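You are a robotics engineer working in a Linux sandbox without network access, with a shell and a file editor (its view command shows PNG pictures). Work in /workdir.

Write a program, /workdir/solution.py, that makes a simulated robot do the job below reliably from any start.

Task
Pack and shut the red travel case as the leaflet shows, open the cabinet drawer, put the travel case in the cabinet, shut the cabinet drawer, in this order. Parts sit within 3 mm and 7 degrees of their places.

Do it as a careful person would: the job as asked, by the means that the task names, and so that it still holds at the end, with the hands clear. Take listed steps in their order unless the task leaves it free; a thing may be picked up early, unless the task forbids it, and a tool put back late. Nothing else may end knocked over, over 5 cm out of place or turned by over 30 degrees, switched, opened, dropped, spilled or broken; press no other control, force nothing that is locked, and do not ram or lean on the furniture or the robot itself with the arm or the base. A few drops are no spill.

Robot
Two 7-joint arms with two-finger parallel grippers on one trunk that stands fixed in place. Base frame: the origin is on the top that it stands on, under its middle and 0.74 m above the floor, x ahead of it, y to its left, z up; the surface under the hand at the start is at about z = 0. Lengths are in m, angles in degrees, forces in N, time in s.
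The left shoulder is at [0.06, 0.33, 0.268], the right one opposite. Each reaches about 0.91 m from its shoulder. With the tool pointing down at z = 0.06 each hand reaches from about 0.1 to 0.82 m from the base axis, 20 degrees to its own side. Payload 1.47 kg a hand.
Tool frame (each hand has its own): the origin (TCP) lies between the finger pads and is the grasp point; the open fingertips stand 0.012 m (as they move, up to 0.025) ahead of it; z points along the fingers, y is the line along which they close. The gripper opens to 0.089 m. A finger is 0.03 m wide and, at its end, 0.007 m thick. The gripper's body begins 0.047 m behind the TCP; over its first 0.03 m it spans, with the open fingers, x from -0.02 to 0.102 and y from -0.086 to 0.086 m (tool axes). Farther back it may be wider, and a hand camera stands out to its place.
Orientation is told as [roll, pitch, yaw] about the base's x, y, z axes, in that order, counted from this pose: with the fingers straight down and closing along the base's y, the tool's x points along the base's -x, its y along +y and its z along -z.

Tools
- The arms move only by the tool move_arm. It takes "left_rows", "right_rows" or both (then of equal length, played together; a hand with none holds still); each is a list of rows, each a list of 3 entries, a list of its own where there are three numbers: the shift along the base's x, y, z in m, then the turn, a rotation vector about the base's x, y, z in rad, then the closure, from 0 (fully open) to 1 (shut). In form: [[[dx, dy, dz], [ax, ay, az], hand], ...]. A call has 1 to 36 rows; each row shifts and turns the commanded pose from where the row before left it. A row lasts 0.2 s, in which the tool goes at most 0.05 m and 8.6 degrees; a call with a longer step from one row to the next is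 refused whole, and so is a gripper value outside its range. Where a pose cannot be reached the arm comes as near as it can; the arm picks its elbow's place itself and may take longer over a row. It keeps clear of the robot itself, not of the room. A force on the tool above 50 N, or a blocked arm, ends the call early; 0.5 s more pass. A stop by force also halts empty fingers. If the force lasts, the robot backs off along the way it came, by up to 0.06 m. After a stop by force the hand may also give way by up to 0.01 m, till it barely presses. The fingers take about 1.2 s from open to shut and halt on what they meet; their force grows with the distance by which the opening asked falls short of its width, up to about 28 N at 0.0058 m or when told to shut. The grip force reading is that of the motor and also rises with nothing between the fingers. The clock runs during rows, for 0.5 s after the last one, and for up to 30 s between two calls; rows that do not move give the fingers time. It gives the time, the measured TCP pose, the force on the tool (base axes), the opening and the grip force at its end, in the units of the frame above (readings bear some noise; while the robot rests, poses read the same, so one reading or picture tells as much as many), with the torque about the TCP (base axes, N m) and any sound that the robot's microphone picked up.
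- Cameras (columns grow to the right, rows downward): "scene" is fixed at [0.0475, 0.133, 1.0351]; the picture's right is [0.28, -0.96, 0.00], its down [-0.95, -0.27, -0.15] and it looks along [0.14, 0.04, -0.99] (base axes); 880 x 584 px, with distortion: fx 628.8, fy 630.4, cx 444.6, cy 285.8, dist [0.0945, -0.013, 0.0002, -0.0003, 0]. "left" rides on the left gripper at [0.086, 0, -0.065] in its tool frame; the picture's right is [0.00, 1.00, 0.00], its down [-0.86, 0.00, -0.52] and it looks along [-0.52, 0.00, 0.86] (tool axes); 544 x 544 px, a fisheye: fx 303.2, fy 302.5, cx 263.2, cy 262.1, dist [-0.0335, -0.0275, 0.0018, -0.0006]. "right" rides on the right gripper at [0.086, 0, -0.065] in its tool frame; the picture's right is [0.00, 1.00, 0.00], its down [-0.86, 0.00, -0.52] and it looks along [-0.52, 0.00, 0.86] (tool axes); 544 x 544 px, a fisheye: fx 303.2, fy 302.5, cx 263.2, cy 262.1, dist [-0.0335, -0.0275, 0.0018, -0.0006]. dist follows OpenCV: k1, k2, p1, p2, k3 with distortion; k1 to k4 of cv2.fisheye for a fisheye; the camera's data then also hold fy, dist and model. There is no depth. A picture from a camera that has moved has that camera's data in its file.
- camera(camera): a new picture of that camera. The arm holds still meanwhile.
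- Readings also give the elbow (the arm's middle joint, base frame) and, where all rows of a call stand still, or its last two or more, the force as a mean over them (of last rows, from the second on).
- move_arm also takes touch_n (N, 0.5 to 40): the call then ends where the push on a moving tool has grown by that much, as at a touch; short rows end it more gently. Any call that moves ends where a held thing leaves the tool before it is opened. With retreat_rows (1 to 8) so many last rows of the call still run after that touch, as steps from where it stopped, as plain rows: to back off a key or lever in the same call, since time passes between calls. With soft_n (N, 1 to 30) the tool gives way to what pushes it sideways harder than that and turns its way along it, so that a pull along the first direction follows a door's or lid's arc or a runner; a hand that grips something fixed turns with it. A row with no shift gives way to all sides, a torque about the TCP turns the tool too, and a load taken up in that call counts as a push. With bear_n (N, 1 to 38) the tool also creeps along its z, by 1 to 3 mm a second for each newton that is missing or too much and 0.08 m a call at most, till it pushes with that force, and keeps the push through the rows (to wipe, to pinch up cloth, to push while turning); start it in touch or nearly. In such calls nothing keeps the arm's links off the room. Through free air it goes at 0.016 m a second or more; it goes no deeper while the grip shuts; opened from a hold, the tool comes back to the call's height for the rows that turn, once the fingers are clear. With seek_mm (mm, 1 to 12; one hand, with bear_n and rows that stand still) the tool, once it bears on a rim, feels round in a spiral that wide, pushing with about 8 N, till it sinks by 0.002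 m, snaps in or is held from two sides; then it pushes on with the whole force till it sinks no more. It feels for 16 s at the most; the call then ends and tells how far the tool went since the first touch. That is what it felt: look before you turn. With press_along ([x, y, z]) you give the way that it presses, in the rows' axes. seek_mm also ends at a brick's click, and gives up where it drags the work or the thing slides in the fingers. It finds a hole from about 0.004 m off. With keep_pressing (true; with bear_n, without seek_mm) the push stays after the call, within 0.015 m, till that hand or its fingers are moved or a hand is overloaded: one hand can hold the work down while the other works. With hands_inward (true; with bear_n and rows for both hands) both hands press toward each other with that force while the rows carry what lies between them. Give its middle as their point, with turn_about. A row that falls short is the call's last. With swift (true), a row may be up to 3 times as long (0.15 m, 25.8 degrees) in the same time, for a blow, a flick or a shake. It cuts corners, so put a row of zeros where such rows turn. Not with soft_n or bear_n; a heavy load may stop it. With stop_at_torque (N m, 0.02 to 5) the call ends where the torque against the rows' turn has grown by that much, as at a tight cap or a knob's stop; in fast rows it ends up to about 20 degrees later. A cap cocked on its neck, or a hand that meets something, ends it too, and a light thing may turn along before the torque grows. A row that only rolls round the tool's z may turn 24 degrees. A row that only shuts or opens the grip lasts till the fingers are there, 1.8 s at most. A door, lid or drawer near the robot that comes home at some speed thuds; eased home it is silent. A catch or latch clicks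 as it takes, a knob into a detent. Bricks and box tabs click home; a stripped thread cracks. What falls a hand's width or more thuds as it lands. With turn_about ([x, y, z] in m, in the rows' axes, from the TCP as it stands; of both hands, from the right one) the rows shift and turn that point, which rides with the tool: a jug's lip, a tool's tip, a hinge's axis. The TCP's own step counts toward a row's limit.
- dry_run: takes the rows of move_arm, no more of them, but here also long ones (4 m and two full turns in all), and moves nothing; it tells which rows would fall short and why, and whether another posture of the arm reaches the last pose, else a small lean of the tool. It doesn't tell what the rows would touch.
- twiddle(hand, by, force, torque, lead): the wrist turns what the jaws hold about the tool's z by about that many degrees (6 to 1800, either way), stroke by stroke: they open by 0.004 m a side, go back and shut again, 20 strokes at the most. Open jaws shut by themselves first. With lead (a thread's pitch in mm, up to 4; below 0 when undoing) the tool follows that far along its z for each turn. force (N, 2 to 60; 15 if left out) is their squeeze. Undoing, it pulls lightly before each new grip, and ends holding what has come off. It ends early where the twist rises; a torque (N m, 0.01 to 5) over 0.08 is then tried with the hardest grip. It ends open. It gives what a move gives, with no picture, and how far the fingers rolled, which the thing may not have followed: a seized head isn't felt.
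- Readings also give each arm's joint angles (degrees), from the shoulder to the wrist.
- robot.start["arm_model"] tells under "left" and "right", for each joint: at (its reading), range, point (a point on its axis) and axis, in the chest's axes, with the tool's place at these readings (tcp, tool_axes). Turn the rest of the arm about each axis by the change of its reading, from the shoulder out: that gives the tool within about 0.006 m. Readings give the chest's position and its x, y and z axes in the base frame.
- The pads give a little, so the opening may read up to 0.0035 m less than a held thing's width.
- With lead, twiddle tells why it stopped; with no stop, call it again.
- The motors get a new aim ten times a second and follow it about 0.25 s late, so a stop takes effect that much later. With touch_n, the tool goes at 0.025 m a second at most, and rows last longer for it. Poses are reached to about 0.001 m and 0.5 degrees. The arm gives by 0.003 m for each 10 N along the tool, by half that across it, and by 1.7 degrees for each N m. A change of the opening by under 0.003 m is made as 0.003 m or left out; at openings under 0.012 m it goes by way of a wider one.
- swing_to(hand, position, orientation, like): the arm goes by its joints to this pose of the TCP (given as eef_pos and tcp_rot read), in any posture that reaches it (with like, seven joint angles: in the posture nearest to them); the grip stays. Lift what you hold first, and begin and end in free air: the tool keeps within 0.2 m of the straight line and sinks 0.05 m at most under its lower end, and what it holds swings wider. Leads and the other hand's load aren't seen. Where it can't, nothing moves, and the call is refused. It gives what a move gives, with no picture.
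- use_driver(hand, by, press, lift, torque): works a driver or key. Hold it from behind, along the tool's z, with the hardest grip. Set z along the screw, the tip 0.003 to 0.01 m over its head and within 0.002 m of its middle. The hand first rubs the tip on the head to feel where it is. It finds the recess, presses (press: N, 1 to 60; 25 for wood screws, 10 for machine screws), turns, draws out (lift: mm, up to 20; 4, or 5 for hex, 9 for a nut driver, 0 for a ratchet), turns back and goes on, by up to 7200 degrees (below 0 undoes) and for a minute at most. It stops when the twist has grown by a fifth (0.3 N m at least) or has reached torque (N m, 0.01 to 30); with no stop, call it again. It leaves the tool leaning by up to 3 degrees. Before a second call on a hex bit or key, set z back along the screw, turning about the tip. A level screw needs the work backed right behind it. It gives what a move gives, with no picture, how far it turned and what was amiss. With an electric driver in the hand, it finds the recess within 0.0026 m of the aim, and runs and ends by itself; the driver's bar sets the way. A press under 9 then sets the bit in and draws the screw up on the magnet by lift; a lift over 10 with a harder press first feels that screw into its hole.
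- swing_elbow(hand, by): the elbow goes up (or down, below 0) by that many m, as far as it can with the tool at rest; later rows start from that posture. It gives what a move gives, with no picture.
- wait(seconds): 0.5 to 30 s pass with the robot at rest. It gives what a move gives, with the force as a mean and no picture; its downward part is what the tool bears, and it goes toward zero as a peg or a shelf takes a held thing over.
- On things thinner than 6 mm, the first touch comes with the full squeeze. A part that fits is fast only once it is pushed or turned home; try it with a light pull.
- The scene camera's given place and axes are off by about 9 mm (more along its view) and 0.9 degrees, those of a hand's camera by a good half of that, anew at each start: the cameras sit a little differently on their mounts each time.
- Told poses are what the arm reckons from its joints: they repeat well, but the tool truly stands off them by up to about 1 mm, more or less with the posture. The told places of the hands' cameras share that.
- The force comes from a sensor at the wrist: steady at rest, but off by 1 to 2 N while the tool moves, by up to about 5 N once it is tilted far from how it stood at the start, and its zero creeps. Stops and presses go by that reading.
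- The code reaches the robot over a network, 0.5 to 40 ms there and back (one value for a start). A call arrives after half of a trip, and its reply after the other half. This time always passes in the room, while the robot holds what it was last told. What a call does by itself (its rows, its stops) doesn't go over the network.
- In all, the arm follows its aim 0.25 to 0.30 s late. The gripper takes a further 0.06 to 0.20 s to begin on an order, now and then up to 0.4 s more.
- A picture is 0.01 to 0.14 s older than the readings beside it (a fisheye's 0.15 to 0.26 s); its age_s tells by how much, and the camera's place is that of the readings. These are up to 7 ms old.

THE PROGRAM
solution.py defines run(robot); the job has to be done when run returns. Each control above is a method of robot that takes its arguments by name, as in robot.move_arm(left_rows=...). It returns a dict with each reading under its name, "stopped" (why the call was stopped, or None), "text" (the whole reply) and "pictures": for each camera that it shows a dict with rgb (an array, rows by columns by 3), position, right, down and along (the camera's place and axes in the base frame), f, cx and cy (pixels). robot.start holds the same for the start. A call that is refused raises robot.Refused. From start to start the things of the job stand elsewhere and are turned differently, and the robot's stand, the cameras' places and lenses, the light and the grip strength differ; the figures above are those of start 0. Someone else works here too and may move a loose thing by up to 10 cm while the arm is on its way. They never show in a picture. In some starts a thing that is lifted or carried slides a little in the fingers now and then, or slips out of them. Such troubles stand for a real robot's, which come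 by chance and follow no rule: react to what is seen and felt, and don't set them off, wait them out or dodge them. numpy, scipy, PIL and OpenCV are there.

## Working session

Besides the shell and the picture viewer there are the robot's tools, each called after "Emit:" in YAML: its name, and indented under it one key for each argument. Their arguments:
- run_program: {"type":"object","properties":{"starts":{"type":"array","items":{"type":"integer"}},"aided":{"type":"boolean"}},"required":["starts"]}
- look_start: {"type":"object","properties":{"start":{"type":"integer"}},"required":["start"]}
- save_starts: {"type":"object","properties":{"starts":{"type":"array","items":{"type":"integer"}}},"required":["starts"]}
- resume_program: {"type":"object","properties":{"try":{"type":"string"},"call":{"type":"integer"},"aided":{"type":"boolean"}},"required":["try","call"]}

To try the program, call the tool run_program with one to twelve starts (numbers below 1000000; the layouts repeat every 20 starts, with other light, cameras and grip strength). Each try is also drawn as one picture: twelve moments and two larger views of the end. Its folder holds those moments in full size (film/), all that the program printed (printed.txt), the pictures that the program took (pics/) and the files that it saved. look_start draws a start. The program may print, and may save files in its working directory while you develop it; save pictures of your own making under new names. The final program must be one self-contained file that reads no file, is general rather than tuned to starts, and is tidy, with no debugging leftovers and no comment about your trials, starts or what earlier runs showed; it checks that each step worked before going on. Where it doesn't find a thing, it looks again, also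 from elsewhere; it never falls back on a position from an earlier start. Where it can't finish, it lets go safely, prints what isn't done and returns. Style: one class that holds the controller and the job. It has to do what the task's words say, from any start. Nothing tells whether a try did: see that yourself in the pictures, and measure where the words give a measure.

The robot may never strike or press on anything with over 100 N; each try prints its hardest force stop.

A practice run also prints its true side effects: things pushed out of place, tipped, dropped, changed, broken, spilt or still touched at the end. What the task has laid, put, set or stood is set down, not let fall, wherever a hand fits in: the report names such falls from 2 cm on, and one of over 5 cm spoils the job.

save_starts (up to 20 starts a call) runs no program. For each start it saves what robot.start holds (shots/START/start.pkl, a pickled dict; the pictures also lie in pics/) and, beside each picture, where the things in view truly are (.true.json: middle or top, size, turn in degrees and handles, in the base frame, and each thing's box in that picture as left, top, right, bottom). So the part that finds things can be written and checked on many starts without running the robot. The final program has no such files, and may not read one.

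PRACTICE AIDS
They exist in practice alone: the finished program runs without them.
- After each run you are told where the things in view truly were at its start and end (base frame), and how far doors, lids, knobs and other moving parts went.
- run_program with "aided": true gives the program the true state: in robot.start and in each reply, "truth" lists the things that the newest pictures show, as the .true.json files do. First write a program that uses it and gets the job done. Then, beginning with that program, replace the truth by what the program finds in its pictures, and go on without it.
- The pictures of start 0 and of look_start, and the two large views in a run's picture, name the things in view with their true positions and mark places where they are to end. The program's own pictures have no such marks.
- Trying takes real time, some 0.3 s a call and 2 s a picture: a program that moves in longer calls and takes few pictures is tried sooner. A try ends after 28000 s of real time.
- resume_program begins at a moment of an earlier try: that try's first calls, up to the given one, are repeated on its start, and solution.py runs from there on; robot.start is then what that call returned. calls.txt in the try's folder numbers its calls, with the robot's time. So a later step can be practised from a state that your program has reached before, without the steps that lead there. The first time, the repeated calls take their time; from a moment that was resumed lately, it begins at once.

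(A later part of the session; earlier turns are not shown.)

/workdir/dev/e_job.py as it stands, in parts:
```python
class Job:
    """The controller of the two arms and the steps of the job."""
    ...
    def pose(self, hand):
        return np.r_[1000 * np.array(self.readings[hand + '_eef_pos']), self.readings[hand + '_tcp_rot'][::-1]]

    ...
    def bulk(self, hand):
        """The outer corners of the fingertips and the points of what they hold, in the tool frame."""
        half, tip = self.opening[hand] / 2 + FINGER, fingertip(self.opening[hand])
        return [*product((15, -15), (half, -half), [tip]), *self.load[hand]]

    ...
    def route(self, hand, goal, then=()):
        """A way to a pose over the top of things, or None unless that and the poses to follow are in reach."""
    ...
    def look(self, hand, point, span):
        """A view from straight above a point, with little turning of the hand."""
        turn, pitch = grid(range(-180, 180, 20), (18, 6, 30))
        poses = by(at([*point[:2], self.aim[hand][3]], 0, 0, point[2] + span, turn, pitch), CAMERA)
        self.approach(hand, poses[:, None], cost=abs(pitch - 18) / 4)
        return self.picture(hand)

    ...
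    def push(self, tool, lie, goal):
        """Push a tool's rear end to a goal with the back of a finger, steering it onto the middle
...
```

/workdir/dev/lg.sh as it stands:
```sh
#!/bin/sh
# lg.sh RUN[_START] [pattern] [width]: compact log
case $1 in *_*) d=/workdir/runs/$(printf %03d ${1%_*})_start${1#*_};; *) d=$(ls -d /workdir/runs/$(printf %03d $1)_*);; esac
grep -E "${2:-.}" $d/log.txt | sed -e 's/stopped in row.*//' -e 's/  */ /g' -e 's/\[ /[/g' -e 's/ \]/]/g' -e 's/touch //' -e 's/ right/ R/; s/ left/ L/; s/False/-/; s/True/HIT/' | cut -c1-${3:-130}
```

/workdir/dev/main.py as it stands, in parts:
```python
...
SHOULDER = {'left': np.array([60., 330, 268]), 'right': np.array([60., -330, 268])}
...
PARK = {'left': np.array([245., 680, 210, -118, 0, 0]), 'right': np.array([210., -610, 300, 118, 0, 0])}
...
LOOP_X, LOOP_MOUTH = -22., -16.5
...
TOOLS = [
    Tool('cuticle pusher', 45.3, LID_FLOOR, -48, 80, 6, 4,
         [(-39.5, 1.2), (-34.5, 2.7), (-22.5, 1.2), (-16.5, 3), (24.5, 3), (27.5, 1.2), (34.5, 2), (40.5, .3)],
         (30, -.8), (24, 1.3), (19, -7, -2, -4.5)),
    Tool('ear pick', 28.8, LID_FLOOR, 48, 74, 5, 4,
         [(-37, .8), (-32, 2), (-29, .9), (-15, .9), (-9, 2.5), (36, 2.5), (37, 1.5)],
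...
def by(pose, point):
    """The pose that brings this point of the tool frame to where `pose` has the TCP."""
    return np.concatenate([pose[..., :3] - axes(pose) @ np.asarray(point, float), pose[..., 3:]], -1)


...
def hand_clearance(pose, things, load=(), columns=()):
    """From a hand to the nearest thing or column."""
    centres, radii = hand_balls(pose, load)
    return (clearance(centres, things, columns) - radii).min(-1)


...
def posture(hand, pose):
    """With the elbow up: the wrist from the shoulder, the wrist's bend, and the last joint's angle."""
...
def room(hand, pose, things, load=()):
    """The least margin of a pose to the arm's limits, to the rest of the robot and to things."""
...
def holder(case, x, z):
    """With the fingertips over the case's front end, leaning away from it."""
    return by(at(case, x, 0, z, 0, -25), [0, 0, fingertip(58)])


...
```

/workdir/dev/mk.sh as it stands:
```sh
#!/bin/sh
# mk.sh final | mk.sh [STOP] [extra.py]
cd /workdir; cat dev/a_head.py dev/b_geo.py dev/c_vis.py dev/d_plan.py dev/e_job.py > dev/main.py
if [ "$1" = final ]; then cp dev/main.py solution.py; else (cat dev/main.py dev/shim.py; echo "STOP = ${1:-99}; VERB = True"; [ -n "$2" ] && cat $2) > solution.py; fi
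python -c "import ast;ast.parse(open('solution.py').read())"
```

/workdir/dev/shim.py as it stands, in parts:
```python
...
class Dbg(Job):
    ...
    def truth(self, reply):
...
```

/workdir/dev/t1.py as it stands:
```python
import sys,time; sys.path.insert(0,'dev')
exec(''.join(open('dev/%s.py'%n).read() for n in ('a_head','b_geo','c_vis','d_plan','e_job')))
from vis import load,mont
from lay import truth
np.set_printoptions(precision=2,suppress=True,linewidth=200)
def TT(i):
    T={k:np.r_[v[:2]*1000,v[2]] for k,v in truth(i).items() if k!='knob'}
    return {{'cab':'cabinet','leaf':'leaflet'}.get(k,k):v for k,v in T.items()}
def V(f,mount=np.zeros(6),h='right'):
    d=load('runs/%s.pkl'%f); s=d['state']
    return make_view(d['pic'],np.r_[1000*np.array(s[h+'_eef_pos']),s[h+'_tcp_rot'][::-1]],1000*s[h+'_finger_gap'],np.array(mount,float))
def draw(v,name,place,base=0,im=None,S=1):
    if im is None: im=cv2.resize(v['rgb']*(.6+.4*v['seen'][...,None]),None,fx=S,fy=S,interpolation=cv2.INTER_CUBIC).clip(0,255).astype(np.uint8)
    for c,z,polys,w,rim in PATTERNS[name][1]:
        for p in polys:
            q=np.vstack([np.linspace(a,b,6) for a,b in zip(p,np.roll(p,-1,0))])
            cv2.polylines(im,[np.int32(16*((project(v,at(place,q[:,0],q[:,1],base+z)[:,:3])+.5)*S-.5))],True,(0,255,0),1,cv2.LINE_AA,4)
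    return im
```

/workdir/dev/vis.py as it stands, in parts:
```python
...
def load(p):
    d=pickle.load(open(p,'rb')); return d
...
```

View /workdir/runs/105_start144/film.png

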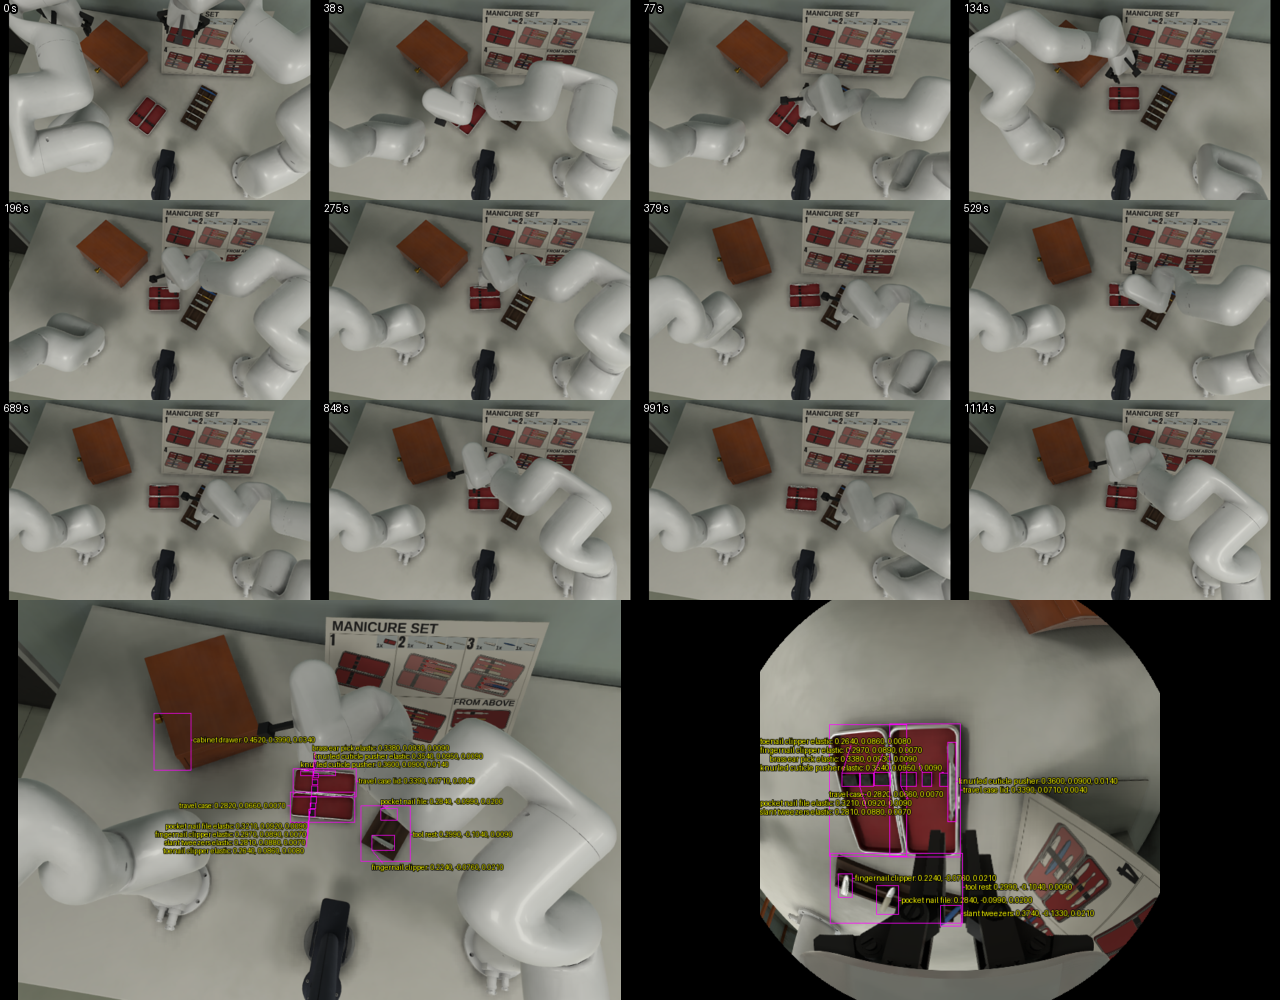

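```bash
cd /workdir && cat runs/105_start144/printed.txt | tail -30 | cut -c1-300; sed -n 1,5p runs/105_start144/calls.txt | cut -c1-250; dev/lg.sh 105_144 . 170 | sed -n 1,60p
```

```text
pack the cuticle pusher: the cuticle pusher is not in its lane
pack the cuticle pusher: the right arm stopped: stopped in row 4 (right hand): the held thing left the tool; the commanded pose is now the measured one
pack the cuticle pusher: the right arm stopped: stopped in row 4 (right hand): the held thing left the tool; the commanded pose is now the measured one
pack the cuticle pusher: the cuticle pusher does not lie as it should
pack the cuticle pusher: the right arm stopped: stopped in row 1 (right hand): the held thing left the tool; the commanded pose is now the measured one
Not done: pack the cuticle pusher, pack the ear pick, pack the nail file, pack the fingernail clipper, pack the toenail clipper, pack the tweezers, check the packing
1 0.9 s move_arm
2 5.1 s swing_to
3 6.2 s wait
4 6.2 s camera
5 11.1 s move_arm
== 0 find the things call 0 t=0 real 0
 swing R [33 12 9 85 -2 82 -137] [38 -48 1 142 -8 74 41] 
 pic 1 R [299.9 -170.1 330.2 -179.8 15.1 0.] j [38 -48 2 142 -8 74 41] t=6
 match case [214.6 117.8 -26.5] d [-117.8 -185.4 63.5] 0.78
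 match case [212. 120. -26.] d [-120. -188. 64.] 0.85
 match rest [296.3 -103.1 -111.] d [103.1 -103.7 -21.] 0.54
 match rest [295.4 -102.7 -111.] d [102.7 -104.6 -21.] 0.68
 match cabinet [462.3 321. -120.] d [-321. 62.3 -30.] 0.81
 match cabinet [436.5 255.7 -120.] d [-255.7 36.5 -30.] 0.32
 match leaflet [554. -103.8 -84.] d [103.8 154. 6.] 0.69
 match leaflet [555.8 -101.7 -83.] d [101.7 155.8 7.] 0.60
 swing L [-56 -38 32 124 19 89 149] [21 -58 1 147 -4 77 23] 
 pic 2 L [300.3 250. 330.1 -179.8 15.1 0.] j [21 -58 1 147 -4 77 23] t=15
 match case [216.9 115.6 -26.5] d [-115.6 -183.1 63.5] 0.77
 match case [219.2 114.2 -26.] d [-114.2 -180.8 64.] 0.86
 match rest [297.5 -101.6 -110.5] d [101.6 -102.5 -20.5] 0.51
 match rest [300.3 -99.1 -110.5] d [99.1 -99.7 -20.5] 0.61
 match cabinet [462.3 321. -120.] d [-321. 62.3 -30.] 0.84
 match cabinet [463. 318.3 -120.] d [-318.3 63. -30.] 0.95
 match leaflet [556. -103.7 -84.] d [103.7 156. 6.] 0.69
 match leaflet [554.3 -99.8 -83.] d [99.8 154.3 7.] 0.39
== 1 calibrate the R hand's camera call 8 t=15 real 15
 pic 3 R [188.3 61.1 111.7 -120. 18. -0.1] j [57 -8 14 154 -6 16 18] t=32
 match case [213.3 113.7 -26.] d [-5. -3. 0.] 0.94
 fit case (array([214.5, 113.9, -26.1]), 128)
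 pic 4 R [180.5 175.2 102.7 170.4 6. 0.1] j [58 19 21 115 -17 47 100] t=39
 match case [213.2 113.5 -26.1] d [-1. -1. 0.] 0.90
 fit case (array([213.8, 115.9, -26.2]), 127)
 pic 5 R [181.8 51.6 102.1 -169.2 6. -0.1] j [50 -3 23 144 -7 36 69] t=42
 match case [212.7 117.1 -26.1] d [-3. 2. 0.] 0.90
 fit case (array([215.2, 113.9, -26.2]), 128)
 pic 6 R [193.6 55.3 161. -109.4 17.9 0.1] j [62 -17 9 152 5 26 -3] t=47
 match case [213.2 113.5 -26.1] d [-1. -1. 0.] 0.97
 fit case (array([213.5, 114. , -26.2]), 128)
 pic 7 R [241.3 36.1 91.4 -29.3 18. 0.2] j [74 3 -17 139 28 42 -116] t=53
 match case [216.3 115.3 -26.1] d [1. 2. 0.] 0.92
 fit case (array([215.7, 113.6, -26.1]), 120)
 pic 8 R [294.9 131.9 91.7 -29.1 18.3 0.3] j [74 21 -19 114 33 51 -116] t=57
 match case [214.1 110.8 -26.1] d [1. -3. 0.] 0.92
 fit case (array([215.3, 114.7, -26.1]), 118)
 pic 9 R [221.2 75.2 87.8 -79.1 0.4 0.3] j [95 7 -26 135 5 38 -36] t=61
 match case [214.1 113.1 -26.1] d [0. -1. 0.] 0.86
 fit case (array([214.9, 115. , -26.1]), 128)
 solve [214.6 114.3 -26.] [0.05, -2.75, 5.94, 0.05, 0.22, -0.12] 0.21
== 2 make room to work call 39 t=61 real 41
 pic 10 R [284.9 -163.4 152. -98.9 18. 0.2] j [61 -53 -40 169 -25 45 -33] t=65
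 match rest [296.9 -104.4 -111.] d [1. 2. 0.] 0.76
 plan_table (array([310., 60., -80.]), array([296.9, -104.4, -111.]))
 pic 11 R [225.8 53.7 82.5 -79.3 18.2 0.] j [125 -1 -60 150 30 18 -63] t=74
 match case [214.6 114.3 -26.] d [0. 0. 0.] 1.01
 fit case (array([214.6, 114.4, -25.9]), 128)
 swing R [117 -9 -54 150 8 20 -46] [66 -5 -1 149 26 23 -59] 
 R - [218.9 111.8 33.8 -25.9 0.2 0.2] off [-0.2 -0.4 -0.2] F [0.1 -0.4 -0.3] gap 25.7 
 closed R [219. 111.9 34.2 -25.9 0.2 0.2] gap 6.8 grip 23.2 F [0. -0.2 0.6] j [67 18 2 128 -1 32 -83]
 R HIT [310.2 55.2 34.1 -80.1 0.1 0.] off [-0.7 0.1 2.1] F [0. -0.3 1.] gap 6.8 
 MOVED caset [78 -35 0] -54
 pic 12 R [298.9 -0.5 81.2 -99.6 17.8 0.3] j [63 -2 -9 153 28 14 -52] t=98
 match case [308.7 58. -80.1] d [2. -1. 0.] 0.97
 fit case (array([308.3, 58.2, -80.]), 115)
== 3 feel the height of the case call 65 t=98 real 67
```

```bash
cd /workdir && awk '$2>270 && $2<316' runs/105_start144/calls.txt | tr '\n' ';'; cat > dev/t29.py <<'E'
exec(open('dev/t1.py').read())
import pickle
np.set_printoptions(precision=0)
for n in (25,27,29):
    d=pickle.load(open('runs/105_start144/v%03d.pkl'%n,'rb')); th=d[-2]
    j=Job.__new__(Job); j.things=th; j.load={'left':[],'right':[]}; j.opening={'left':58,'right':0}
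    over=holder(th['case'],-72,25); away=by(over,[0,0,45])
    j.aim={'left':away,'right':d[2]+[0,0,10,0,0,0]}; j.reaches=lambda *a: True
    way=np.array(j.route('left',PARK['left']))
    print(n,th)
    for p in way: print('  ',p,'room %.0f'%room('left',p,th,j.bulk('left')),'cab %.0f'%hand_clearance(p,{'cabinet':th['cabinet']},j.bulk('left')),'wrist',posture('left',p)[0]+SHOULDER['left'],'%.0f'%np.linalg.norm(posture('left',p)[0]), '%.0f %.0f'%posture('left',p)[1:])
E
python dev/t29.py
```

```text
189 275.1 s move_arm;190 275.8 s move_arm;191 276.0 s dry_run;192 277.5 s move_arm;193 278.6 s wait;194 278.6 s camera;195 279.3 s dry_run;196 280.8 s move_arm;197 281.0 s dry_run;198 286.5 s move_arm;199 287.8 s move_arm;200 290.5 s move_arm;201 291.4 s move_arm;202 292.5 s wait;203 292.5 s camera;204 293.4 s move_arm;205 294.1 s move_arm;206 296.5 s move_arm;207 298.9 s move_arm;208 300.2 s move_arm;209 301.9 s move_arm;210 302.1 s dry_run;211 307.2 s move_arm;212 307.9 s move_arm;213 308.1 s dry_run;214 309.6 s move_arm;215 310.8 s wait;216 310.8 s camera;217 312.4 s move_arm;218 314.4 s move_arm;219 314.5 s dry_run;25 {'rest': array([ 297., -104., -111.]), 'cabinet': array([ 463.,  318., -120.]), 'leaflet': array([ 554., -104.,  -84.]), 'drawer': array([ 463.,  318., -120.]), 'case': array([306.,  57., -79.])}
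   [288. 155. 130. -79. -25.   0.] room 20 cab 57 wrist [193. 262. 345.] 168 39 -106
   [288. 155. 175. -79. -25.   0.] room 18 cab 93 wrist [194. 268. 387.] 190 49 -111
   [288. 155. 210. -79. -25.   0.] room 18 cab 118 wrist [194. 271. 421.] 212 56 -113
   [285. 182. 210. -82. -24.   0.] room 14 cab 106 wrist [197. 288. 428.] 214 62 -105
   [283. 210. 210. -84. -22.   0.] room 11 cab 97 wrist [198. 305. 434.] 218 67 -98
   [281. 238. 210. -86. -21.   0.] room 10 cab 93 wrist [199. 322. 440.] 221 71 -91
   [279. 265. 210. -87. -20.   0.] room 11 cab 94 wrist [199. 338. 445.] 225 75 -84
   [276. 293. 210. -88. -18.   0.] room 13 cab 98 wrist [200. 353. 449.] 230 77 -78
   [274. 321. 210. -88. -17.   0.] room 16 cab 104 wrist [200. 369. 452.] 235 78 -73
   [272. 348. 210. -88. -16.   0.] room 21 cab 111 wrist [200. 385. 455.] 240 79 -68
   [270. 376. 210. -88. -14.   0.] room 29 cab 118 wrist [201. 401. 458.] 247 79 -63
   [267. 404. 210. -88. -13.   0.] room 38 cab 127 wrist [202. 418. 459.] 254 78 -58
   [265. 431. 210. -88. -12.   0.] room 50 cab 137 wrist [204. 435. 461.] 263 77 -53
   [263. 459. 210. -89. -11.   0.] room 63 cab 148 wrist [206. 453. 462.] 272 76 -48
   [261. 487. 210. -91.  -9.   0.] room 77 cab 160 wrist [209. 472. 462.] 283 75 -43
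   [258. 514. 210. -94.  -8.   0.] room 92 cab 172 wrist [210. 491. 463.] 294 73 -38
   [256. 542. 210. -97.  -7.   0.] room 107 cab 185 wrist [212. 511. 462.] 306 71 -32
   [ 254.  569.  210. -100.   -5.    0.] room 119 cab 199 wrist [213. 531. 462.] 318 69 -26
   [ 252.  597.  210. -104.   -4.    0.] room 115 cab 213 wrist [213. 551. 461.] 331 67 -20
   [ 249.  625.  210. -108.   -3.    0.] room 111 cab 229 wrist [213. 571. 460.] 344 66 -14
   [ 247.  652.  210. -113.   -1.    0.] room 107 cab 246 wrist [211. 592. 458.] 357 64 -7
   [ 245.  680.  210. -118.    0.    0.] room 104 cab 265 wrist [209. 613. 457.] 371 62 0
   [ 245.  680.  210. -118.    0.    0.] room 104 cab 265 wrist [209. 613. 457.] 371 62 0
27 {'rest': array([ 297., -104., -111.]), 'cabinet': array([ 463.,  318., -120.]), 'leaflet': array([ 554., -104.,  -84.]), 'drawer': array([ 463.,  318., -120.]), 'case': array([309.,  54., -78.])}
   [289. 152. 130. -78. -25.   0.] room 21 cab 57 wrist [193. 260. 344.] 168 38 -108
   [289. 152. 175. -78. -25.   0.] room 19 cab 94 wrist [194. 266. 386.] 190 48 -112
   [289. 152. 210. -78. -25.   0.] room 19 cab 119 wrist [194. 269. 420.] 212 55 -115
   [287. 180. 210. -81. -24.   0.] room 14 cab 106 wrist [197. 287. 427.] 214 61 -106
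   [284. 208. 210. -84. -22.   0.] room 12 cab 97 wrist [198. 304. 434.] 217 66 -99
   [282. 236. 210. -86. -21.   0.] room 11 cab 93 wrist [199. 320. 439.] 221 71 -92
   [280. 263. 210. -87. -20.   0.] room 11 cab 94 wrist [200. 336. 444.] 225 74 -85
   [277. 291. 210. -87. -18.   0.] room 13 cab 97 wrist [200. 352. 449.] 229 77 -79
   [275. 319. 210. -88. -17.   0.] room 16 cab 103 wrist [200. 368. 452.] 234 78 -74
   [273. 347. 210. -87. -16.   0.] room 21 cab 111 wrist [200. 384. 455.] 240 79 -68
   [270. 375. 210. -87. -14.   0.] room 29 cab 118 wrist [201. 400. 457.] 246 79 -63
   [268. 402. 210. -87. -13.   0.] room 38 cab 126 wrist [203. 417. 459.] 254 78 -58
   [266. 430. 210. -88. -12.   0.] room 49 cab 136 wrist [205. 434. 461.] 263 77 -53
   [263. 458. 210. -89. -11.   0.] room 62 cab 147 wrist [207. 453. 462.] 272 76 -48
   [261. 486. 210. -91.  -9.   0.] room 76 cab 159 wrist [209. 471. 462.] 283 75 -43
   [259. 513. 210. -93.  -8.   0.] room 91 cab 172 wrist [211. 491. 463.] 294 73 -38
   [257. 541. 210. -96.  -7.   0.] room 107 cab 185 wrist [212. 510. 462.] 306 71 -32
   [ 254.  569.  210. -100.   -5.    0.] room 119 cab 199 wrist [213. 530. 462.] 318 69 -27
   [ 252.  597.  210. -104.   -4.    0.] room 115 cab 213 wrist [213. 550. 461.] 331 67 -20
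   [ 250.  624.  210. -108.   -3.    0.] room 111 cab 228 wrist [213. 571. 460.] 344 66 -14
   [ 247.  652.  210. -113.   -1.    0.] room 107 cab 246 wrist [212. 592. 458.] 357 64 -7
   [ 245.  680.  210. -118.    0.    0.] room 104 cab 265 wrist [209. 613. 457.] 371 62 0
   [ 245.  680.  210. -118.    0.    0.] room 104 cab 265 wrist [209. 613. 457.] 371 62 0
29 {'rest': array([ 297., -104., -111.]), 'cabinet': array([ 463.,  318., -120.]), 'leaflet': array([ 554., -104.,  -84.]), 'drawer': array([ 463.,  318., -120.]), 'case': array([311.,  53., -77.])}
   [289. 151. 130. -77. -25.   0.] room 20 cab 58 wrist [191. 259. 343.] 167 37 -109
   [289. 151. 175. -77. -25.   0.] room 19 cab 94 wrist [193. 265. 385.] 189 47 -114
   [289. 151. 210. -77. -25.   0.] room 18 cab 119 wrist [193. 267. 419.] 211 54 -116
   [287. 179. 210. -80. -24.   0.] room 14 cab 107 wrist [196. 286. 427.] 213 60 -108
   [285. 207. 210. -83. -22.   0.] room 11 cab 98 wrist [197. 303. 433.] 216 66 -100
   [282. 235. 210. -85. -21.   0.] room 10 cab 93 wrist [198. 319. 439.] 220 70 -93
   [280. 262. 210. -86. -20.   0.] room 10 cab 94 wrist [199. 335. 444.] 224 74 -86
   [278. 290. 210. -87. -18.   0.] room 12 cab 97 wrist [199. 351. 448.] 229 76 -80
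   [275. 318. 210. -87. -17.   0.] room 15 cab 103 wrist [200. 367. 452.] 234 78 -74
   [273. 346. 210. -87. -16.   0.] room 21 cab 111 wrist [200. 383. 455.] 239 79 -69
   [271. 374. 210. -87. -14.   0.] room 28 cab 117 wrist [201. 399. 457.] 246 79 -64
   [268. 402. 210. -87. -13.   0.] room 37 cab 126 wrist [202. 416. 459.] 253 78 -59
   [266. 429. 210. -88. -12.   0.] room 49 cab 136 wrist [204. 434. 461.] 262 77 -54
   [264. 457. 210. -89. -11.   0.] room 62 cab 147 wrist [207. 452. 462.] 272 76 -49
   [261. 485. 210. -91.  -9.   0.] room 76 cab 159 wrist [209. 471. 462.] 282 75 -44
   [259. 513. 210. -93.  -8.   0.] room 91 cab 171 wrist [211. 490. 463.] 294 73 -38
   [257. 541. 210. -96.  -7.   0.] room 107 cab 185 wrist [212. 510. 462.] 306 71 -33
   [ 254.  569.  210. -100.   -5.    0.] room 119 cab 198 wrist [213. 530. 462.] 318 69 -27
   [ 252.  596.  210. -104.   -4.    0.] room 115 cab 213 wrist [213. 550. 461.] 331 67 -21
   [ 250.  624.  210. -108.   -3.    0.] room 111 cab 228 wrist [213. 571. 460.] 344 66 -14
   [ 247.  652.  210. -113.   -1.    0.] room 107 cab 246 wrist [212. 592. 458.] 357 64 -7
   [ 245.  680.  210. -118.    0.    0.] room 104 cab 265 wrist [209. 613. 457.] 371 62 0
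   [ 245.  680.  210. -118.    0.    0.] room 104 cab 265 wrist [209. 613. 457.] 371 62 0
```

```bash
cd /workdir && cat dev/rs2.py; cat dev/x_pics.py; cat dev/x_near.py | head -30
```

```text
# rs2.py RUN_START STEP nth CALL STOP: resume at CALL with the state saved at the nth start of STEP
import sys,glob,os
a=sys.argv[1].split('_'); run=glob.glob('/workdir/runs/%03d_start%s'%(int(a[0]),a[1]))[0]
st=[eval(l) for l in open(run+'/states.txt')]; st=[s for s in st if s[1]==int(sys.argv[2])][int(sys.argv[3])]
st=(int(sys.argv[4]),)+st[1:]
open('/tmp/res.py','w').write('RESUME = %r\n'%(st,)+'''
_r=Dbg.steps
def steps(self):
    self.aim={h:self.pose(h) for h in SIDE}; self.opening={h:round(self.gap(h)) for h in SIDE}; return _r(self)
Dbg.steps=steps
'''+(open('/workdir/dev/extra.py').read() if os.path.exists('/workdir/dev/extra.py') else ''))
os.system('/workdir/dev/mk.sh %s /tmp/res.py'%sys.argv[5]); print(os.path.basename(run),st[0])
def pack(self, tool):
    i = TOOLS.index(tool)
    p = drop(self, tool, *SHARES[i])
    self.locate('right', 'rest', 230); self.locate('right', 'case'); self.fingers('right', 0)
    p = shifted(p[[0, 1, 3]], -30)
    for a in (0, 120, 240):
        self.look('right', [*shifted(p + [0, 0, a], 45)[:2], 0], 190)
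    tr(self, tool)
Dbg.pack = pack
def _steps(self):
    def f():
        self.things = {'cabinet': np.array([454., 82, -90])}
        self.swing_up('left', 370, 330); self.swing_up('right', 300, -100)
        for park, like in (([245., 680, 210, -118, 0, 0], None), ([245., 680, 210, -118, 0, 0], [-25, -19, -30, 116, -10, 80, 8]), ([60., 720, 210, -90, 0, 0], None), ([-60., 700, 210, -72, 0, 0], None)):
            p = np.array(park)
            if like: self.readings = self.robot.swing_to(hand='left', like=like, position=(p[:3] / 1000).tolist(), orientation=p[:2:-1].tolist()); self.aim['left'] = self.pose('left')
            else: self.swing('left', p, [116, 0, 80, 0])
            print('left', np.int32(self.readings['left_joint angles']))
            for yaw, pitch, az in ((-96, 0, -41), (-72, 0, -26), (-72, 12, -26), (-96, 12, -41), (-96, 25, -41)):
                u = np.array([np.cos(np.radians(az)), np.sin(np.radians(az))])
                a = np.r_[SHOULDER['left'][:2] + 230 * u, 135, yaw, pitch, 0]
                b = np.r_[SHOULDER['left'][:2] + 120 * u, 135, yaw, pitch, 0]
                self.approach('right', a)
                try: self.move('right', b, 8)
                except Setback: pass
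                q = self.pose('right')
                print('yaw', yaw, 'pitch', pitch, 'limit %.0f' % np.linalg.norm(q[:2] - SHOULDER['left'][:2]), 'room %.0f' % room('right', q, self.things), np.int32(self.readings['right_joint angles']))
                self.move('right', a, 20)
    return [('x', f)]
Dbg.steps = _steps
```

```bash
cd /workdir && cat > dev/extra.py <<'E'
_mv = Dbg.move
def move(self, hand, poses, pace=45., touch=None):
    poses = np.atleast_2d(poses)
    chunks = [poses] if len(poses) < 8 else np.array_split(poses, len(poses) // 3)
    for c in chunks:
        r = _mv(self, hand, c, pace, touch)
        self.truth(self.robot.camera(camera='scene'))
        print('    j', hand, self.pose(hand), np.int32(self.readings[hand + '_joint angles']), 'elbow', np.int32(1000 * np.array(self.readings[hand + '_elbow'])), [np.int32(1000 * np.array(v['centre'])) for k, v in self.T.items() if 'cabinet' in k])
    return r
Dbg.move = move
_st = Dbg.steps
def steps(self):
    def f():
        self.things['case'] = np.array([311.3, 53.5, -77.3]); self.laid.add(TOOLS[0].name)
        self.opening = {'left': 58, 'right': 0}
        self.push(TOOLS[0], np.array([-12.5, 46.1, -4.]), LOOP_X + 24)
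        self.look('right', [353, 80, 10], 150)
    _st(self)
    return [('x', f)]
Dbg.steps = steps
E
python dev/rs2.py 105_144 5 0 194 6; rm dev/extra.py
```

```text
105_start144 194
```

Emit:
resume_program:
  try: "105_start144"
  call: 194
  aided: true

```text
start 144: the program ran to its end; ended at 318 s after 64 calls; force stops 0; side effects: none; picture: runs/106_start144/film.png
truly, at the start (base frame, m): travel case middle [0.203, 0.089, 0.007], turned -26.0 degrees; knurled cuticle pusher middle [0.253, -0.087, 0.02], turned -111.0 degrees; brass ear pick middle [0.343, -0.121, 0.02], turned -111.0 degrees; pocket nail file middle [0.283, -0.098, 0.02], turned -111.0 degrees; fingernail clipper middle [0.223, -0.076, 0.021], turned -111.0 degrees; slant tweezers middle [0.373, -0.132, 0.021], turned -111.0 degrees; toenail clipper middle [0.313, -0.11, 0.022], turned -111.0 degrees; cabinet drawer middle [0.438, 0.335, 0.034], slid to 0.0 (shut 0.0, open 0.135); manicure leaflet middle [0.553, -0.102, 0.133], turned -82.0 degrees; one drawer cabinet middle [0.463, 0.321, 0.046], turned -120.0 degrees; tool rest middle [0.298, -0.104, 0.009], turned -111.0 degrees; travel case lid middle [0.229, 0.141, 0.004], turned to 180.0 degrees (shut 0.0, open 180.0); pocket nail file elastic middle [0.202, 0.136, 0.009], slid to -0.0 (shut 0.0, open 0.004); brass ear pick elastic middle [0.209, 0.151, 0.009], slid to -0.0 (shut 0.0, open 0.004); knurled cuticle pusher elastic middle [0.216, 0.166, 0.009], slid to -0.0 (shut 0.0, open 0.004); fingernail clipper elastic middle [0.191, 0.114, 0.007], slid to -0.0 (shut 0.0, open 0.004)
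truly, at the end (base frame, m): travel case middle [0.285, 0.048, 0.007], turned -77.0 degrees; knurled cuticle pusher middle [0.354, 0.082, 0.014], turned -79.0 degrees; brass ear pick middle [0.344, -0.121, 0.02], turned -111.0 degrees; pocket nail file middle [0.284, -0.099, 0.02], turned -111.0 degrees; fingernail clipper middle [0.224, -0.076, 0.021], turned -111.0 degrees; slant tweezers middle [0.374, -0.133, 0.021], turned -111.0 degrees; toenail clipper middle [0.314, -0.11, 0.022], turned -111.0 degrees; cabinet drawer middle [0.438, 0.335, 0.034], slid to 0.0 (shut 0.0, open 0.135); fingernail clipper elastic middle [0.296, 0.073, 0.007], slid to -0.0 (shut 0.0, open 0.004); slant tweezers elastic middle [0.281, 0.07, 0.007], slid to -0.0 (shut 0.0, open 0.004); pocket nail file elastic middle [0.32, 0.079, 0.009], slid to -0.0 (shut 0.0, open 0.004); toenail clipper elastic middle [0.265, 0.066, 0.008], slid to -0.0 (shut 0.0, open 0.004); brass ear pick elastic middle [0.336, 0.083, 0.009], slid to -0.0 (shut 0.0, open 0.004); travel case lid middle [0.341, 0.061, 0.004], turned to 180.0 degrees (shut 0.0, open 180.0); knurled cuticle pusher elastic middle [0.352, 0.086, 0.009], slid to -0.0 (shut 0.0, open 0.004); tool rest middle [0.299, -0.104, 0.009], turned -111.0 degrees
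truly, parts that move: cabinet drawer slides from 0 (shut) to 135 (open) mm: 0 at the start, 0 to 0 on the way, 0 at the end; travel case lid turns from 0 (shut) to 180 (open) degrees: 180 at the start, 180 to 181 on the way, 180 at the end; pocket nail file elastic slides from 0 (shut) to 4 (open) mm: -0 at the start, -0 to -0 on the way, -0 at the end; brass ear pick elastic slides from 0 (shut) to 4 (open) mm: -0 at the start, -0 to -0 on the way, -0 at the end; knurled cuticle pusher elastic slides from 0 (shut) to 4 (open) mm: -0 at the start, -0 to -0 on the way, -0 at the end; fingernail clipper elastic slides from 0 (shut) to 4 (open) mm: -0 at the start, -0 to -0 on the way, -0 at the end; toenail clipper elastic slides from 0 (shut) to 4 (open) mm: -0 at the start, -0 to -0 on the way, -0 at the end; slant tweezers elastic slides from 0 (shut) to 4 (open) mm: -0 at the start, -0 to -0 on the way, -0 at the end
Done.
```

```bash
cd /workdir && dev/lg.sh 106 'elbow|MOVED|swing|DRY' 170; sed -n 194,216p runs/105_start144/calls.txt | tr '\n' ';'
```

```text
 j R [350. 38. 48.1 -167.4 -0.4 -0.3] [61 17 -10 128 6 34 34] elbow [131 -214 533] [array([438, 335, 34], dtype=int32)]
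 j L [252.1 596.4 210.4 -103.6 -3.7 -0.2] [-31 -25 -21 142 -8 65 29] elbow [-21 304 552] [array([438, 335, 34], dtype=int32)]
 j L [261.3 485. 209.8 -90.8 -9. 0.] [-30 -39 -11 152 0 72 50] elbow [-69 266 528] [array([438, 335, 34], dtype=int32)]
 j L [267.9 402.1 210.2 -87.4 -12.9 0.2] [-26 -48 -3 158 9 75 61] elbow [-106 252 502] [array([438, 335, 34], dtype=int32)]
 j L [275.2 318.1 210.5 -86.9 -16.7 -0.3] [-19 -53 4 161 20 77 70] elbow [-131 258 483] [array([438, 335, 34], dtype=int32)]
 j L [282. 235.4 210.5 -85. -20.7 0.1] [-10 -56 12 163 32 74 81] elbow [-149 278 474] [array([438, 335, 34], dtype=int32)]
 j L [288.7 151.9 210.3 -77.5 -25. -0.1] [-4 -56 24 163 47 66 96] elbow [-154 292 471] [array([438, 335, 34], dtype=int32)]
 j L [289.6 152.3 84.7 -77.5 -25.1 -0.2] [0 -32 36 172 71 37 77] elbow [-62 298 537] [array([438, 335, 34], dtype=int32)]
 j L [288.4 151.1 85.1 -77.3 -25.1 0.4] [1 -33 37 172 72 37 78] elbow [-67 300 535] [array([438, 335, 34], dtype=int32)]
 j L [292.5 132. 44. -77.3 -25.1 0.4] [1 -14 42 167 88 22 63] elbow [25 295 562] [array([438, 335, 34], dtype=int32)]
 j L [293.6 132.3 32.3 -77.2 -25.1 0.3] [0 -9 43 165 93 19 57] elbow [51 294 563] [array([438, 335, 34], dtype=int32)]
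 j L [293.4 131.8 31.8 -77.2 -24.9 0.2] [0 -8 43 165 93 19 57] elbow [52 294 563] [array([438, 335, 34], dtype=int32)]
 j R [351. 37.9 47.9 -167.4 -0.2 -0.3] [61 17 -10 128 6 34 34] elbow [131 -214 533] [array([438, 335, 34], dtype=int32)]
 j R [350.9 37.8 47.8 -167.4 -0.2 -0.3] [61 17 -10 128 5 34 34] elbow [131 -214 533] [array([438, 335, 34], dtype=int32)]
 j R [351.2 37.5 33.7 -167.4 -0.2 0.2] [61 19 -10 128 6 33 34] elbow [137 -205 528] [array([438, 335, 34], dtype=int32)]
 MOVED pushk [-1 7 1] 2
 j R [349.7 49.2 35.5 -167.3 0.4 -0.3] [62 19 -9 127 6 32 35] elbow [137 -203 526] [array([438, 335, 34], dtype=int32)]
 j R [350.9 46.7 59.1 -167.3 0.3 -0.2] [62 16 -10 127 4 36 36] elbow [129 -216 533] [array([438, 335, 34], dtype=int32)]
 j L [289.4 150.5 87.6 -77. -25. -0.2] [1 -33 36 172 70 37 79] elbow [-66 302 536] [array([438, 335, 34], dtype=int32)]
 j L [286.9 178.6 213.1 -80.4 -23.7 -0.1] [-4 -55 19 163 41 69 92] elbow [-152 295 472] [array([438, 335, 34], dtype=int32)]
 j L [277.2 290. 213.3 -86.7 -18.6 0.] [-14 -55 4 161 22 76 75] elbow [-142 275 479] [array([438, 335, 34], dtype=int32)]
 j L [271. 372.8 213.2 -86.7 -14.7 -0.1] [-21 -50 -3 158 11 77 66] elbow [-120 261 495] [array([438, 335, 34], dtype=int32)]
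 j L [264.7 457. 213. -88.8 -10.8 -0.1] [-26 -42 -10 153 1 74 56] elbow [-86 267 519] [array([438, 335, 34], dtype=int32)]
 j L [257.4 539.9 212.5 -95.9 -6.5 0.] [-29 -32 -18 147 -5 69 42] elbow [-50 287 541] [array([438, 335, 34], dtype=int32)]
 j L [250.6 623.5 212.6 -108.1 -2.7 -0.1] [-28 -22 -26 139 -10 64 23] elbow [-12 316 556] [array([438, 335, 34], dtype=int32)]
 j L [245.3 678.5 212.6 -117.6 -0.1 -0.1] [-27 -15 -32 133 -9 60 8] elbow [14 338 562] [array([438, 335, 34], dtype=int32)]
 j L [245.1 680.6 210.3 -118.1 -0.1 -0.1] [-27 -15 -32 133 -9 60 7] elbow [15 338 562] [array([438, 335, 34], dtype=int32)]
 j R [292.7 65.4 69.4 -167.2 17.7 0.] [79 9 -17 139 -28 22 75] elbow [92 -239 549] [array([438, 335, 34], dtype=int32)]
 j R [293.5 67. 72.2 -167.3 18.2 -0.1] [79 8 -17 139 -29 22 76] elbow [93 -240 550] [array([438, 335, 34], dtype=int32)]
194 278.6 s camera;195 279.3 s dry_run;196 280.8 s move_arm;197 281.0 s dry_run;198 286.5 s move_arm;199 287.8 s move_arm;200 290.5 s move_arm;201 291.4 s move_arm;202 292.5 s wait;203 292.5 s camera;204 293.4 s move_arm;205 294.1 s move_arm;206 296.5 s move_arm;207 298.9 s move_arm;208 300.2 s move_arm;209 301.9 s move_arm;210 302.1 s dry_run;211 307.2 s move_arm;212 307.9 s move_arm;213 308.1 s dry_run;214 309.6 s move_arm;215 310.8 s wait;216 310.8 s camera;
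```

```bash
cd /workdir && cat > solution.py <<'E'
def run(robot):
    s = robot.start
    print({k: s[k] for k in s if 'joint' in k or 'elbow' in k or 'eef' in k}, str(s.get('text'))[:900])
    t = robot.camera(camera='scene')['truth']
    print([(x['name'], x['centre'], x.get('yaw')) for x in (t['things'] if isinstance(t, dict) else t) if 'cabinet' in x['name']])
E
```

```text
(no output)
```

Emit:
resume_program:
  try: "105_start144"
  call: 209
  aided: true

```text
start 144: the program ran to its end; ended at 302 s after 1 calls; force stops 0; side effects: none; picture: runs/107_start144/film.png
truly, at the start (base frame, m): travel case middle [0.203, 0.089, 0.007], turned -26.0 degrees; knurled cuticle pusher middle [0.253, -0.087, 0.02], turned -111.0 degrees; brass ear pick middle [0.343, -0.121, 0.02], turned -111.0 degrees; pocket nail file middle [0.283, -0.098, 0.02], turned -111.0 degrees; fingernail clipper middle [0.223, -0.076, 0.021], turned -111.0 degrees; slant tweezers middle [0.373, -0.132, 0.021], turned -111.0 degrees; toenail clipper middle [0.313, -0.11, 0.022], turned -111.0 degrees; cabinet drawer middle [0.438, 0.335, 0.034], slid to 0.0 (shut 0.0, open 0.135); manicure leaflet middle [0.553, -0.102, 0.133], turned -82.0 degrees; one drawer cabinet middle [0.463, 0.321, 0.046], turned -120.0 degrees; tool rest middle [0.298, -0.104, 0.009], turned -111.0 degrees; travel case lid middle [0.229, 0.141, 0.004], turned to 180.0 degrees (shut 0.0, open 180.0); pocket nail file elastic middle [0.202, 0.136, 0.009], slid to -0.0 (shut 0.0, open 0.004); brass ear pick elastic middle [0.209, 0.151, 0.009], slid to -0.0 (shut 0.0, open 0.004); knurled cuticle pusher elastic middle [0.216, 0.166, 0.009], slid to -0.0 (shut 0.0, open 0.004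); fingernail clipper elastic middle [0.191, 0.114, 0.007], slid to -0.0 (shut 0.0, open 0.004)
truly, at the end (base frame, m): travel case middle [0.285, 0.047, 0.007], turned -77.0 degrees; knurled cuticle pusher middle [0.355, 0.082, 0.014], turned -80.0 degrees; brass ear pick middle [0.344, -0.121, 0.02], turned -111.0 degrees; pocket nail file middle [0.284, -0.099, 0.02], turned -111.0 degrees; fingernail clipper middle [0.224, -0.076, 0.021], turned -111.0 degrees; slant tweezers middle [0.374, -0.133, 0.021], turned -111.0 degrees; toenail clipper middle [0.314, -0.11, 0.022], turned -111.0 degrees; cabinet drawer middle [0.438, 0.335, 0.034], slid to 0.0 (shut 0.0, open 0.135); travel case lid middle [0.341, 0.06, 0.004], turned to 180.0 degrees (shut 0.0, open 180.0); brass ear pick elastic middle [0.336, 0.082, 0.009], slid to -0.0 (shut 0.0, open 0.004); knurled cuticle pusher elastic middle [0.353, 0.086, 0.009], slid to -0.0 (shut 0.0, open 0.004); pocket nail file elastic middle [0.32, 0.078, 0.009], slid to -0.0 (shut 0.0, open 0.004); fingernail clipper elastic middle [0.297, 0.073, 0.007], slid to -0.0 (shut 0.0, open 0.004); slant tweezers elastic middle [0.281, 0.069, 0.007], slid to -0.0 (shut 0.0, open 0.004); toenail clipper elastic middle [0.265, 0.065, 0.008], slid to -0.0 (shut 0.0, open 0.004); tool rest middle [0.299, -0.104, 0.009], turned -111.0 degrees
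truly, parts that move: cabinet drawer slides from 0 (shut) to 135 (open) mm: 0 at the start, 0 to 0 on the way, 0 at the end; travel case lid turns from 0 (shut) to 180 (open) degrees: 180 at the start, 180 to 180 on the way, 180 at the end; pocket nail file elastic slides from 0 (shut) to 4 (open) mm: -0 at the start, -0 to -0 on the way, -0 at the end; brass ear pick elastic slides from 0 (shut) to 4 (open) mm: -0 at the start, -0 to -0 on the way, -0 at the end; knurled cuticle pusher elastic slides from 0 (shut) to 4 (open) mm: -0 at the start, -0 to -0 on the way, -0 at the end; fingernail clipper elastic slides from 0 (shut) to 4 (open) mm: -0 at the start, -0 to -0 on the way, -0 at the end; slant tweezers elastic slides from 0 (shut) to 4 (open) mm: -0 at the start, -0 to -0 on the way, -0 at the end; toenail clipper elastic slides from 0 (shut) to 4 (open) mm: -0 at the start, -0 to -0 on the way, -0 at the end
{'left_eef_pos': [0.2895, 0.1509, 0.0871], 'left_joint angles': [1.1, -33.5, 36.1, 172.1, 70.5, 37.7, 79.3], 'left_elbow': [-0.0669, 0.3019, 0.5361], 'right_eef_pos': [0.3496, 0.0496, 0.059], 'right_joint angles': [62.7, 17.0, -10.0, 126.3, 4.4, 37.3, 36.9], 'right_elbow': [0.1301, -0.2142, 0.5329], "left joints allow a turn about the tool's z of": [340.0, -90.0]} time: 301.9
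left_eef_pos: [0.2895, 0.1509, 0.0871]
left_tcp_rot: [0.0, -25.0, -77.1]
left_ft_force: [-0.5, 0.1, 0.2]
left_wrist_torque: [0.0, -0.05, 0.03]
left_finger_gap: 0.0576
left_grasp_force: 0.1
left_joint angles: [1.1, -33.5, 36.1, 172.1, 70.5, 37.7, 79.3]
left_elbow: [-0.0669, 0.3019, 0.5361]
right_eef_pos: [0.3496, 0.0496, 0.059]
right_tcp_rot: [0.3, 0.0, -167.3]
right_ft_force: [0.1, -0.5, -0.1]
right_wrist_torque: [0.08, 0.02, -0.01]
right_finger_gap: 0.0
right_grasp_force: 18.7
right_joint angles: [62.7, 17.0, -10.0, 126.3, 4.4, 37.3, 36.9]
right_elbow: [0.1301, -0.2142, 0.5329]
left joints allow a turn about the tool's z of: [340.0, -90.0]
chest position: [-0.0, 0.0, 0.2678]
chest axes: [[1.0, 0.0, 0.0], [0.0, 1.0, 0.0], [0.0, 0.0, 1.0]]
[('cabinet drawer', [0.438, 0.335, 0.034], None)]
```

Emit:
resume_program:
  try: "105_start144"
  call: 212
  aided: true

```text
start 144: the program ran to its end; ended at 308 s after 1 calls; force stops 0; side effects: mc cabinet was pushed out of place; picture: runs/108_start144/film.png
truly, at the start (base frame, m): travel case middle [0.203, 0.089, 0.007], turned -26.0 degrees; knurled cuticle pusher middle [0.253, -0.087, 0.02], turned -111.0 degrees; brass ear pick middle [0.343, -0.121, 0.02], turned -111.0 degrees; pocket nail file middle [0.283, -0.098, 0.02], turned -111.0 degrees; fingernail clipper middle [0.223, -0.076, 0.021], turned -111.0 degrees; slant tweezers middle [0.373, -0.132, 0.021], turned -111.0 degrees; toenail clipper middle [0.313, -0.11, 0.022], turned -111.0 degrees; cabinet drawer middle [0.438, 0.335, 0.034], slid to 0.0 (shut 0.0, open 0.135); manicure leaflet middle [0.553, -0.102, 0.133], turned -82.0 degrees; one drawer cabinet middle [0.463, 0.321, 0.046], turned -120.0 degrees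; tool rest middle [0.298, -0.104, 0.009], turned -111.0 degrees; travel case lid middle [0.229, 0.141, 0.004], turned to 180.0 degrees (shut 0.0, open 180.0); pocket nail file elastic middle [0.202, 0.136, 0.009], slid to -0.0 (shut 0.0, open 0.004); brass ear pick elastic middle [0.209, 0.151, 0.009], slid to -0.0 (shut 0.0, open 0.004); knurled cuticle pusher elastic middle [0.216, 0.166, 0.009], slid to -0.0 (shut 0.0, open 0.004); fingernail clipper elastic middle [0.191, 0.114, 0.007], slid to -0.0 (shut 0.0, open 0.004)
truly, at the end (base frame, m): travel case middle [0.285, 0.047, 0.007], turned -77.0 degrees; knurled cuticle pusher middle [0.355, 0.082, 0.014], turned -80.0 degrees; brass ear pick middle [0.344, -0.121, 0.02], turned -111.0 degrees; pocket nail file middle [0.284, -0.099, 0.02], turned -111.0 degrees; fingernail clipper middle [0.224, -0.076, 0.021], turned -111.0 degrees; slant tweezers middle [0.374, -0.133, 0.021], turned -111.0 degrees; toenail clipper middle [0.314, -0.11, 0.022], turned -111.0 degrees; cabinet drawer middle [0.452, 0.399, 0.034], slid to 0.0011 (shut 0.0, open 0.135); travel case lid middle [0.341, 0.06, 0.004], turned to 180.0 degrees (shut 0.0, open 180.0); brass ear pick elastic middle [0.336, 0.082, 0.009], slid to -0.0 (shut 0.0, open 0.004); knurled cuticle pusher elastic middle [0.353, 0.086, 0.009], slid to -0.0 (shut 0.0, open 0.004); pocket nail file elastic middle [0.32, 0.078, 0.009], slid to -0.0 (shut 0.0, open 0.004); fingernail clipper elastic middle [0.297, 0.073, 0.007], slid to -0.0 (shut 0.0, open 0.004); slant tweezers elastic middle [0.281, 0.069, 0.007], slid to -0.0 (shut 0.0, open 0.004); toenail clipper elastic middle [0.265, 0.065, 0.008], slid to -0.0 (shut 0.0, open 0.004); tool rest middle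 [0.299, -0.104, 0.009], turned -111.0 degrees
truly, parts that move: cabinet drawer slides from 0 (shut) to 135 (open) mm: 0 at the start, 0 to 1.1 on the way, 1.1 at the end; travel case lid turns from 0 (shut) to 180 (open) degrees: 180 at the start, 180 to 180 on the way, 180 at the end; pocket nail file elastic slides from 0 (shut) to 4 (open) mm: -0 at the start, -0 to -0 on the way, -0 at the end; brass ear pick elastic slides from 0 (shut) to 4 (open) mm: -0 at the start, -0 to -0 on the way, -0 at the end; knurled cuticle pusher elastic slides from 0 (shut) to 4 (open) mm: -0 at the start, -0 to -0 on the way, -0 at the end; fingernail clipper elastic slides from 0 (shut) to 4 (open) mm: -0 at the start, -0 to -0 on the way, -0 at the end; slant tweezers elastic slides from 0 (shut) to 4 (open) mm: -0 at the start, -0 to -0 on the way, -0 at the end; toenail clipper elastic slides from 0 (shut) to 4 (open) mm: -0 at the start, -0 to -0 on the way, -0 at the end
{'left_eef_pos': [0.2455, 0.6801, 0.2096], 'left_joint angles': [-55.5, -12.7, -6.3, 133.4, -1.4, 59.5, 1.1], 'left_elbow': [0.0481, 0.3219, 0.5651], 'right_eef_pos': [0.3496, 0.0496, 0.059], 'right_joint angles': [62.7, 17.0, -10.0, 126.3, 4.4, 37.3, 36.9], 'right_elbow': [0.1301, -0.2142, 0.5329], "left joints allow a turn about the tool's z of": [180.0, -180.0]} time: 307.9
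left_eef_pos: [0.2455, 0.6801, 0.2096]
left_tcp_rot: [0.2, -0.2, -117.9]
left_ft_force: [-0.1, 0.1, 0.0]
left_wrist_torque: [-0.02, 0.0, 0.0]
left_finger_gap: 0.0576
left_grasp_force: 0.1
left_joint angles: [-55.5, -12.7, -6.3, 133.4, -1.4, 59.5, 1.1]
left_elbow: [0.0481, 0.3219, 0.5651]
right_eef_pos: [0.3496, 0.0496, 0.059]
right_tcp_rot: [0.3, 0.0, -167.3]
right_ft_force: [0.2, -0.5, -0.1]
right_wrist_torque: [0.07, 0.03, -0.01]
right_finger_gap: 0.0
right_grasp_force: 18.7
right_joint angles: [62.7, 17.0, -10.0, 126.3, 4.4, 37.3, 36.9]
right_elbow: [0.1301, -0.2142, 0.5329]
left joints allow a turn about the tool's z of: [180.0, -180.0]
chest position: [-0.0, 0.0, 0.2678]
chest axes: [[1.0, 0.0, 0.0], [0.0, 1.0, 0.0], [0.0, 0.0, 1.0]]
[('cabinet drawer', [0.452, 0.399, 0.034], None)]
```

```bash
cd /workdir && cat > dev/extra.py <<'E'
_st = Dbg.steps
def steps(self):
    def f():
        self.things['case'] = np.array([312.5, 52.8, -77.3])
        self.opening = {'left': 58, 'right': 0}
        self.aim['left'] = by(holder(np.array([311.3, 53.5, -77.3]), -72, 25), [0, 0, 45])
        r0 = self.robot.r.move_arm
        way = self.route('left', PARK['left'])
        print(np.array(way))
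        self.move('left', way)
        print(self.readings['text'])
    _st(self)
    return [('x', f)]
Dbg.steps = steps
E
python dev/rs2.py 105_144 5 0 209 6; rm dev/extra.py
```

```text
105_start144 209
```

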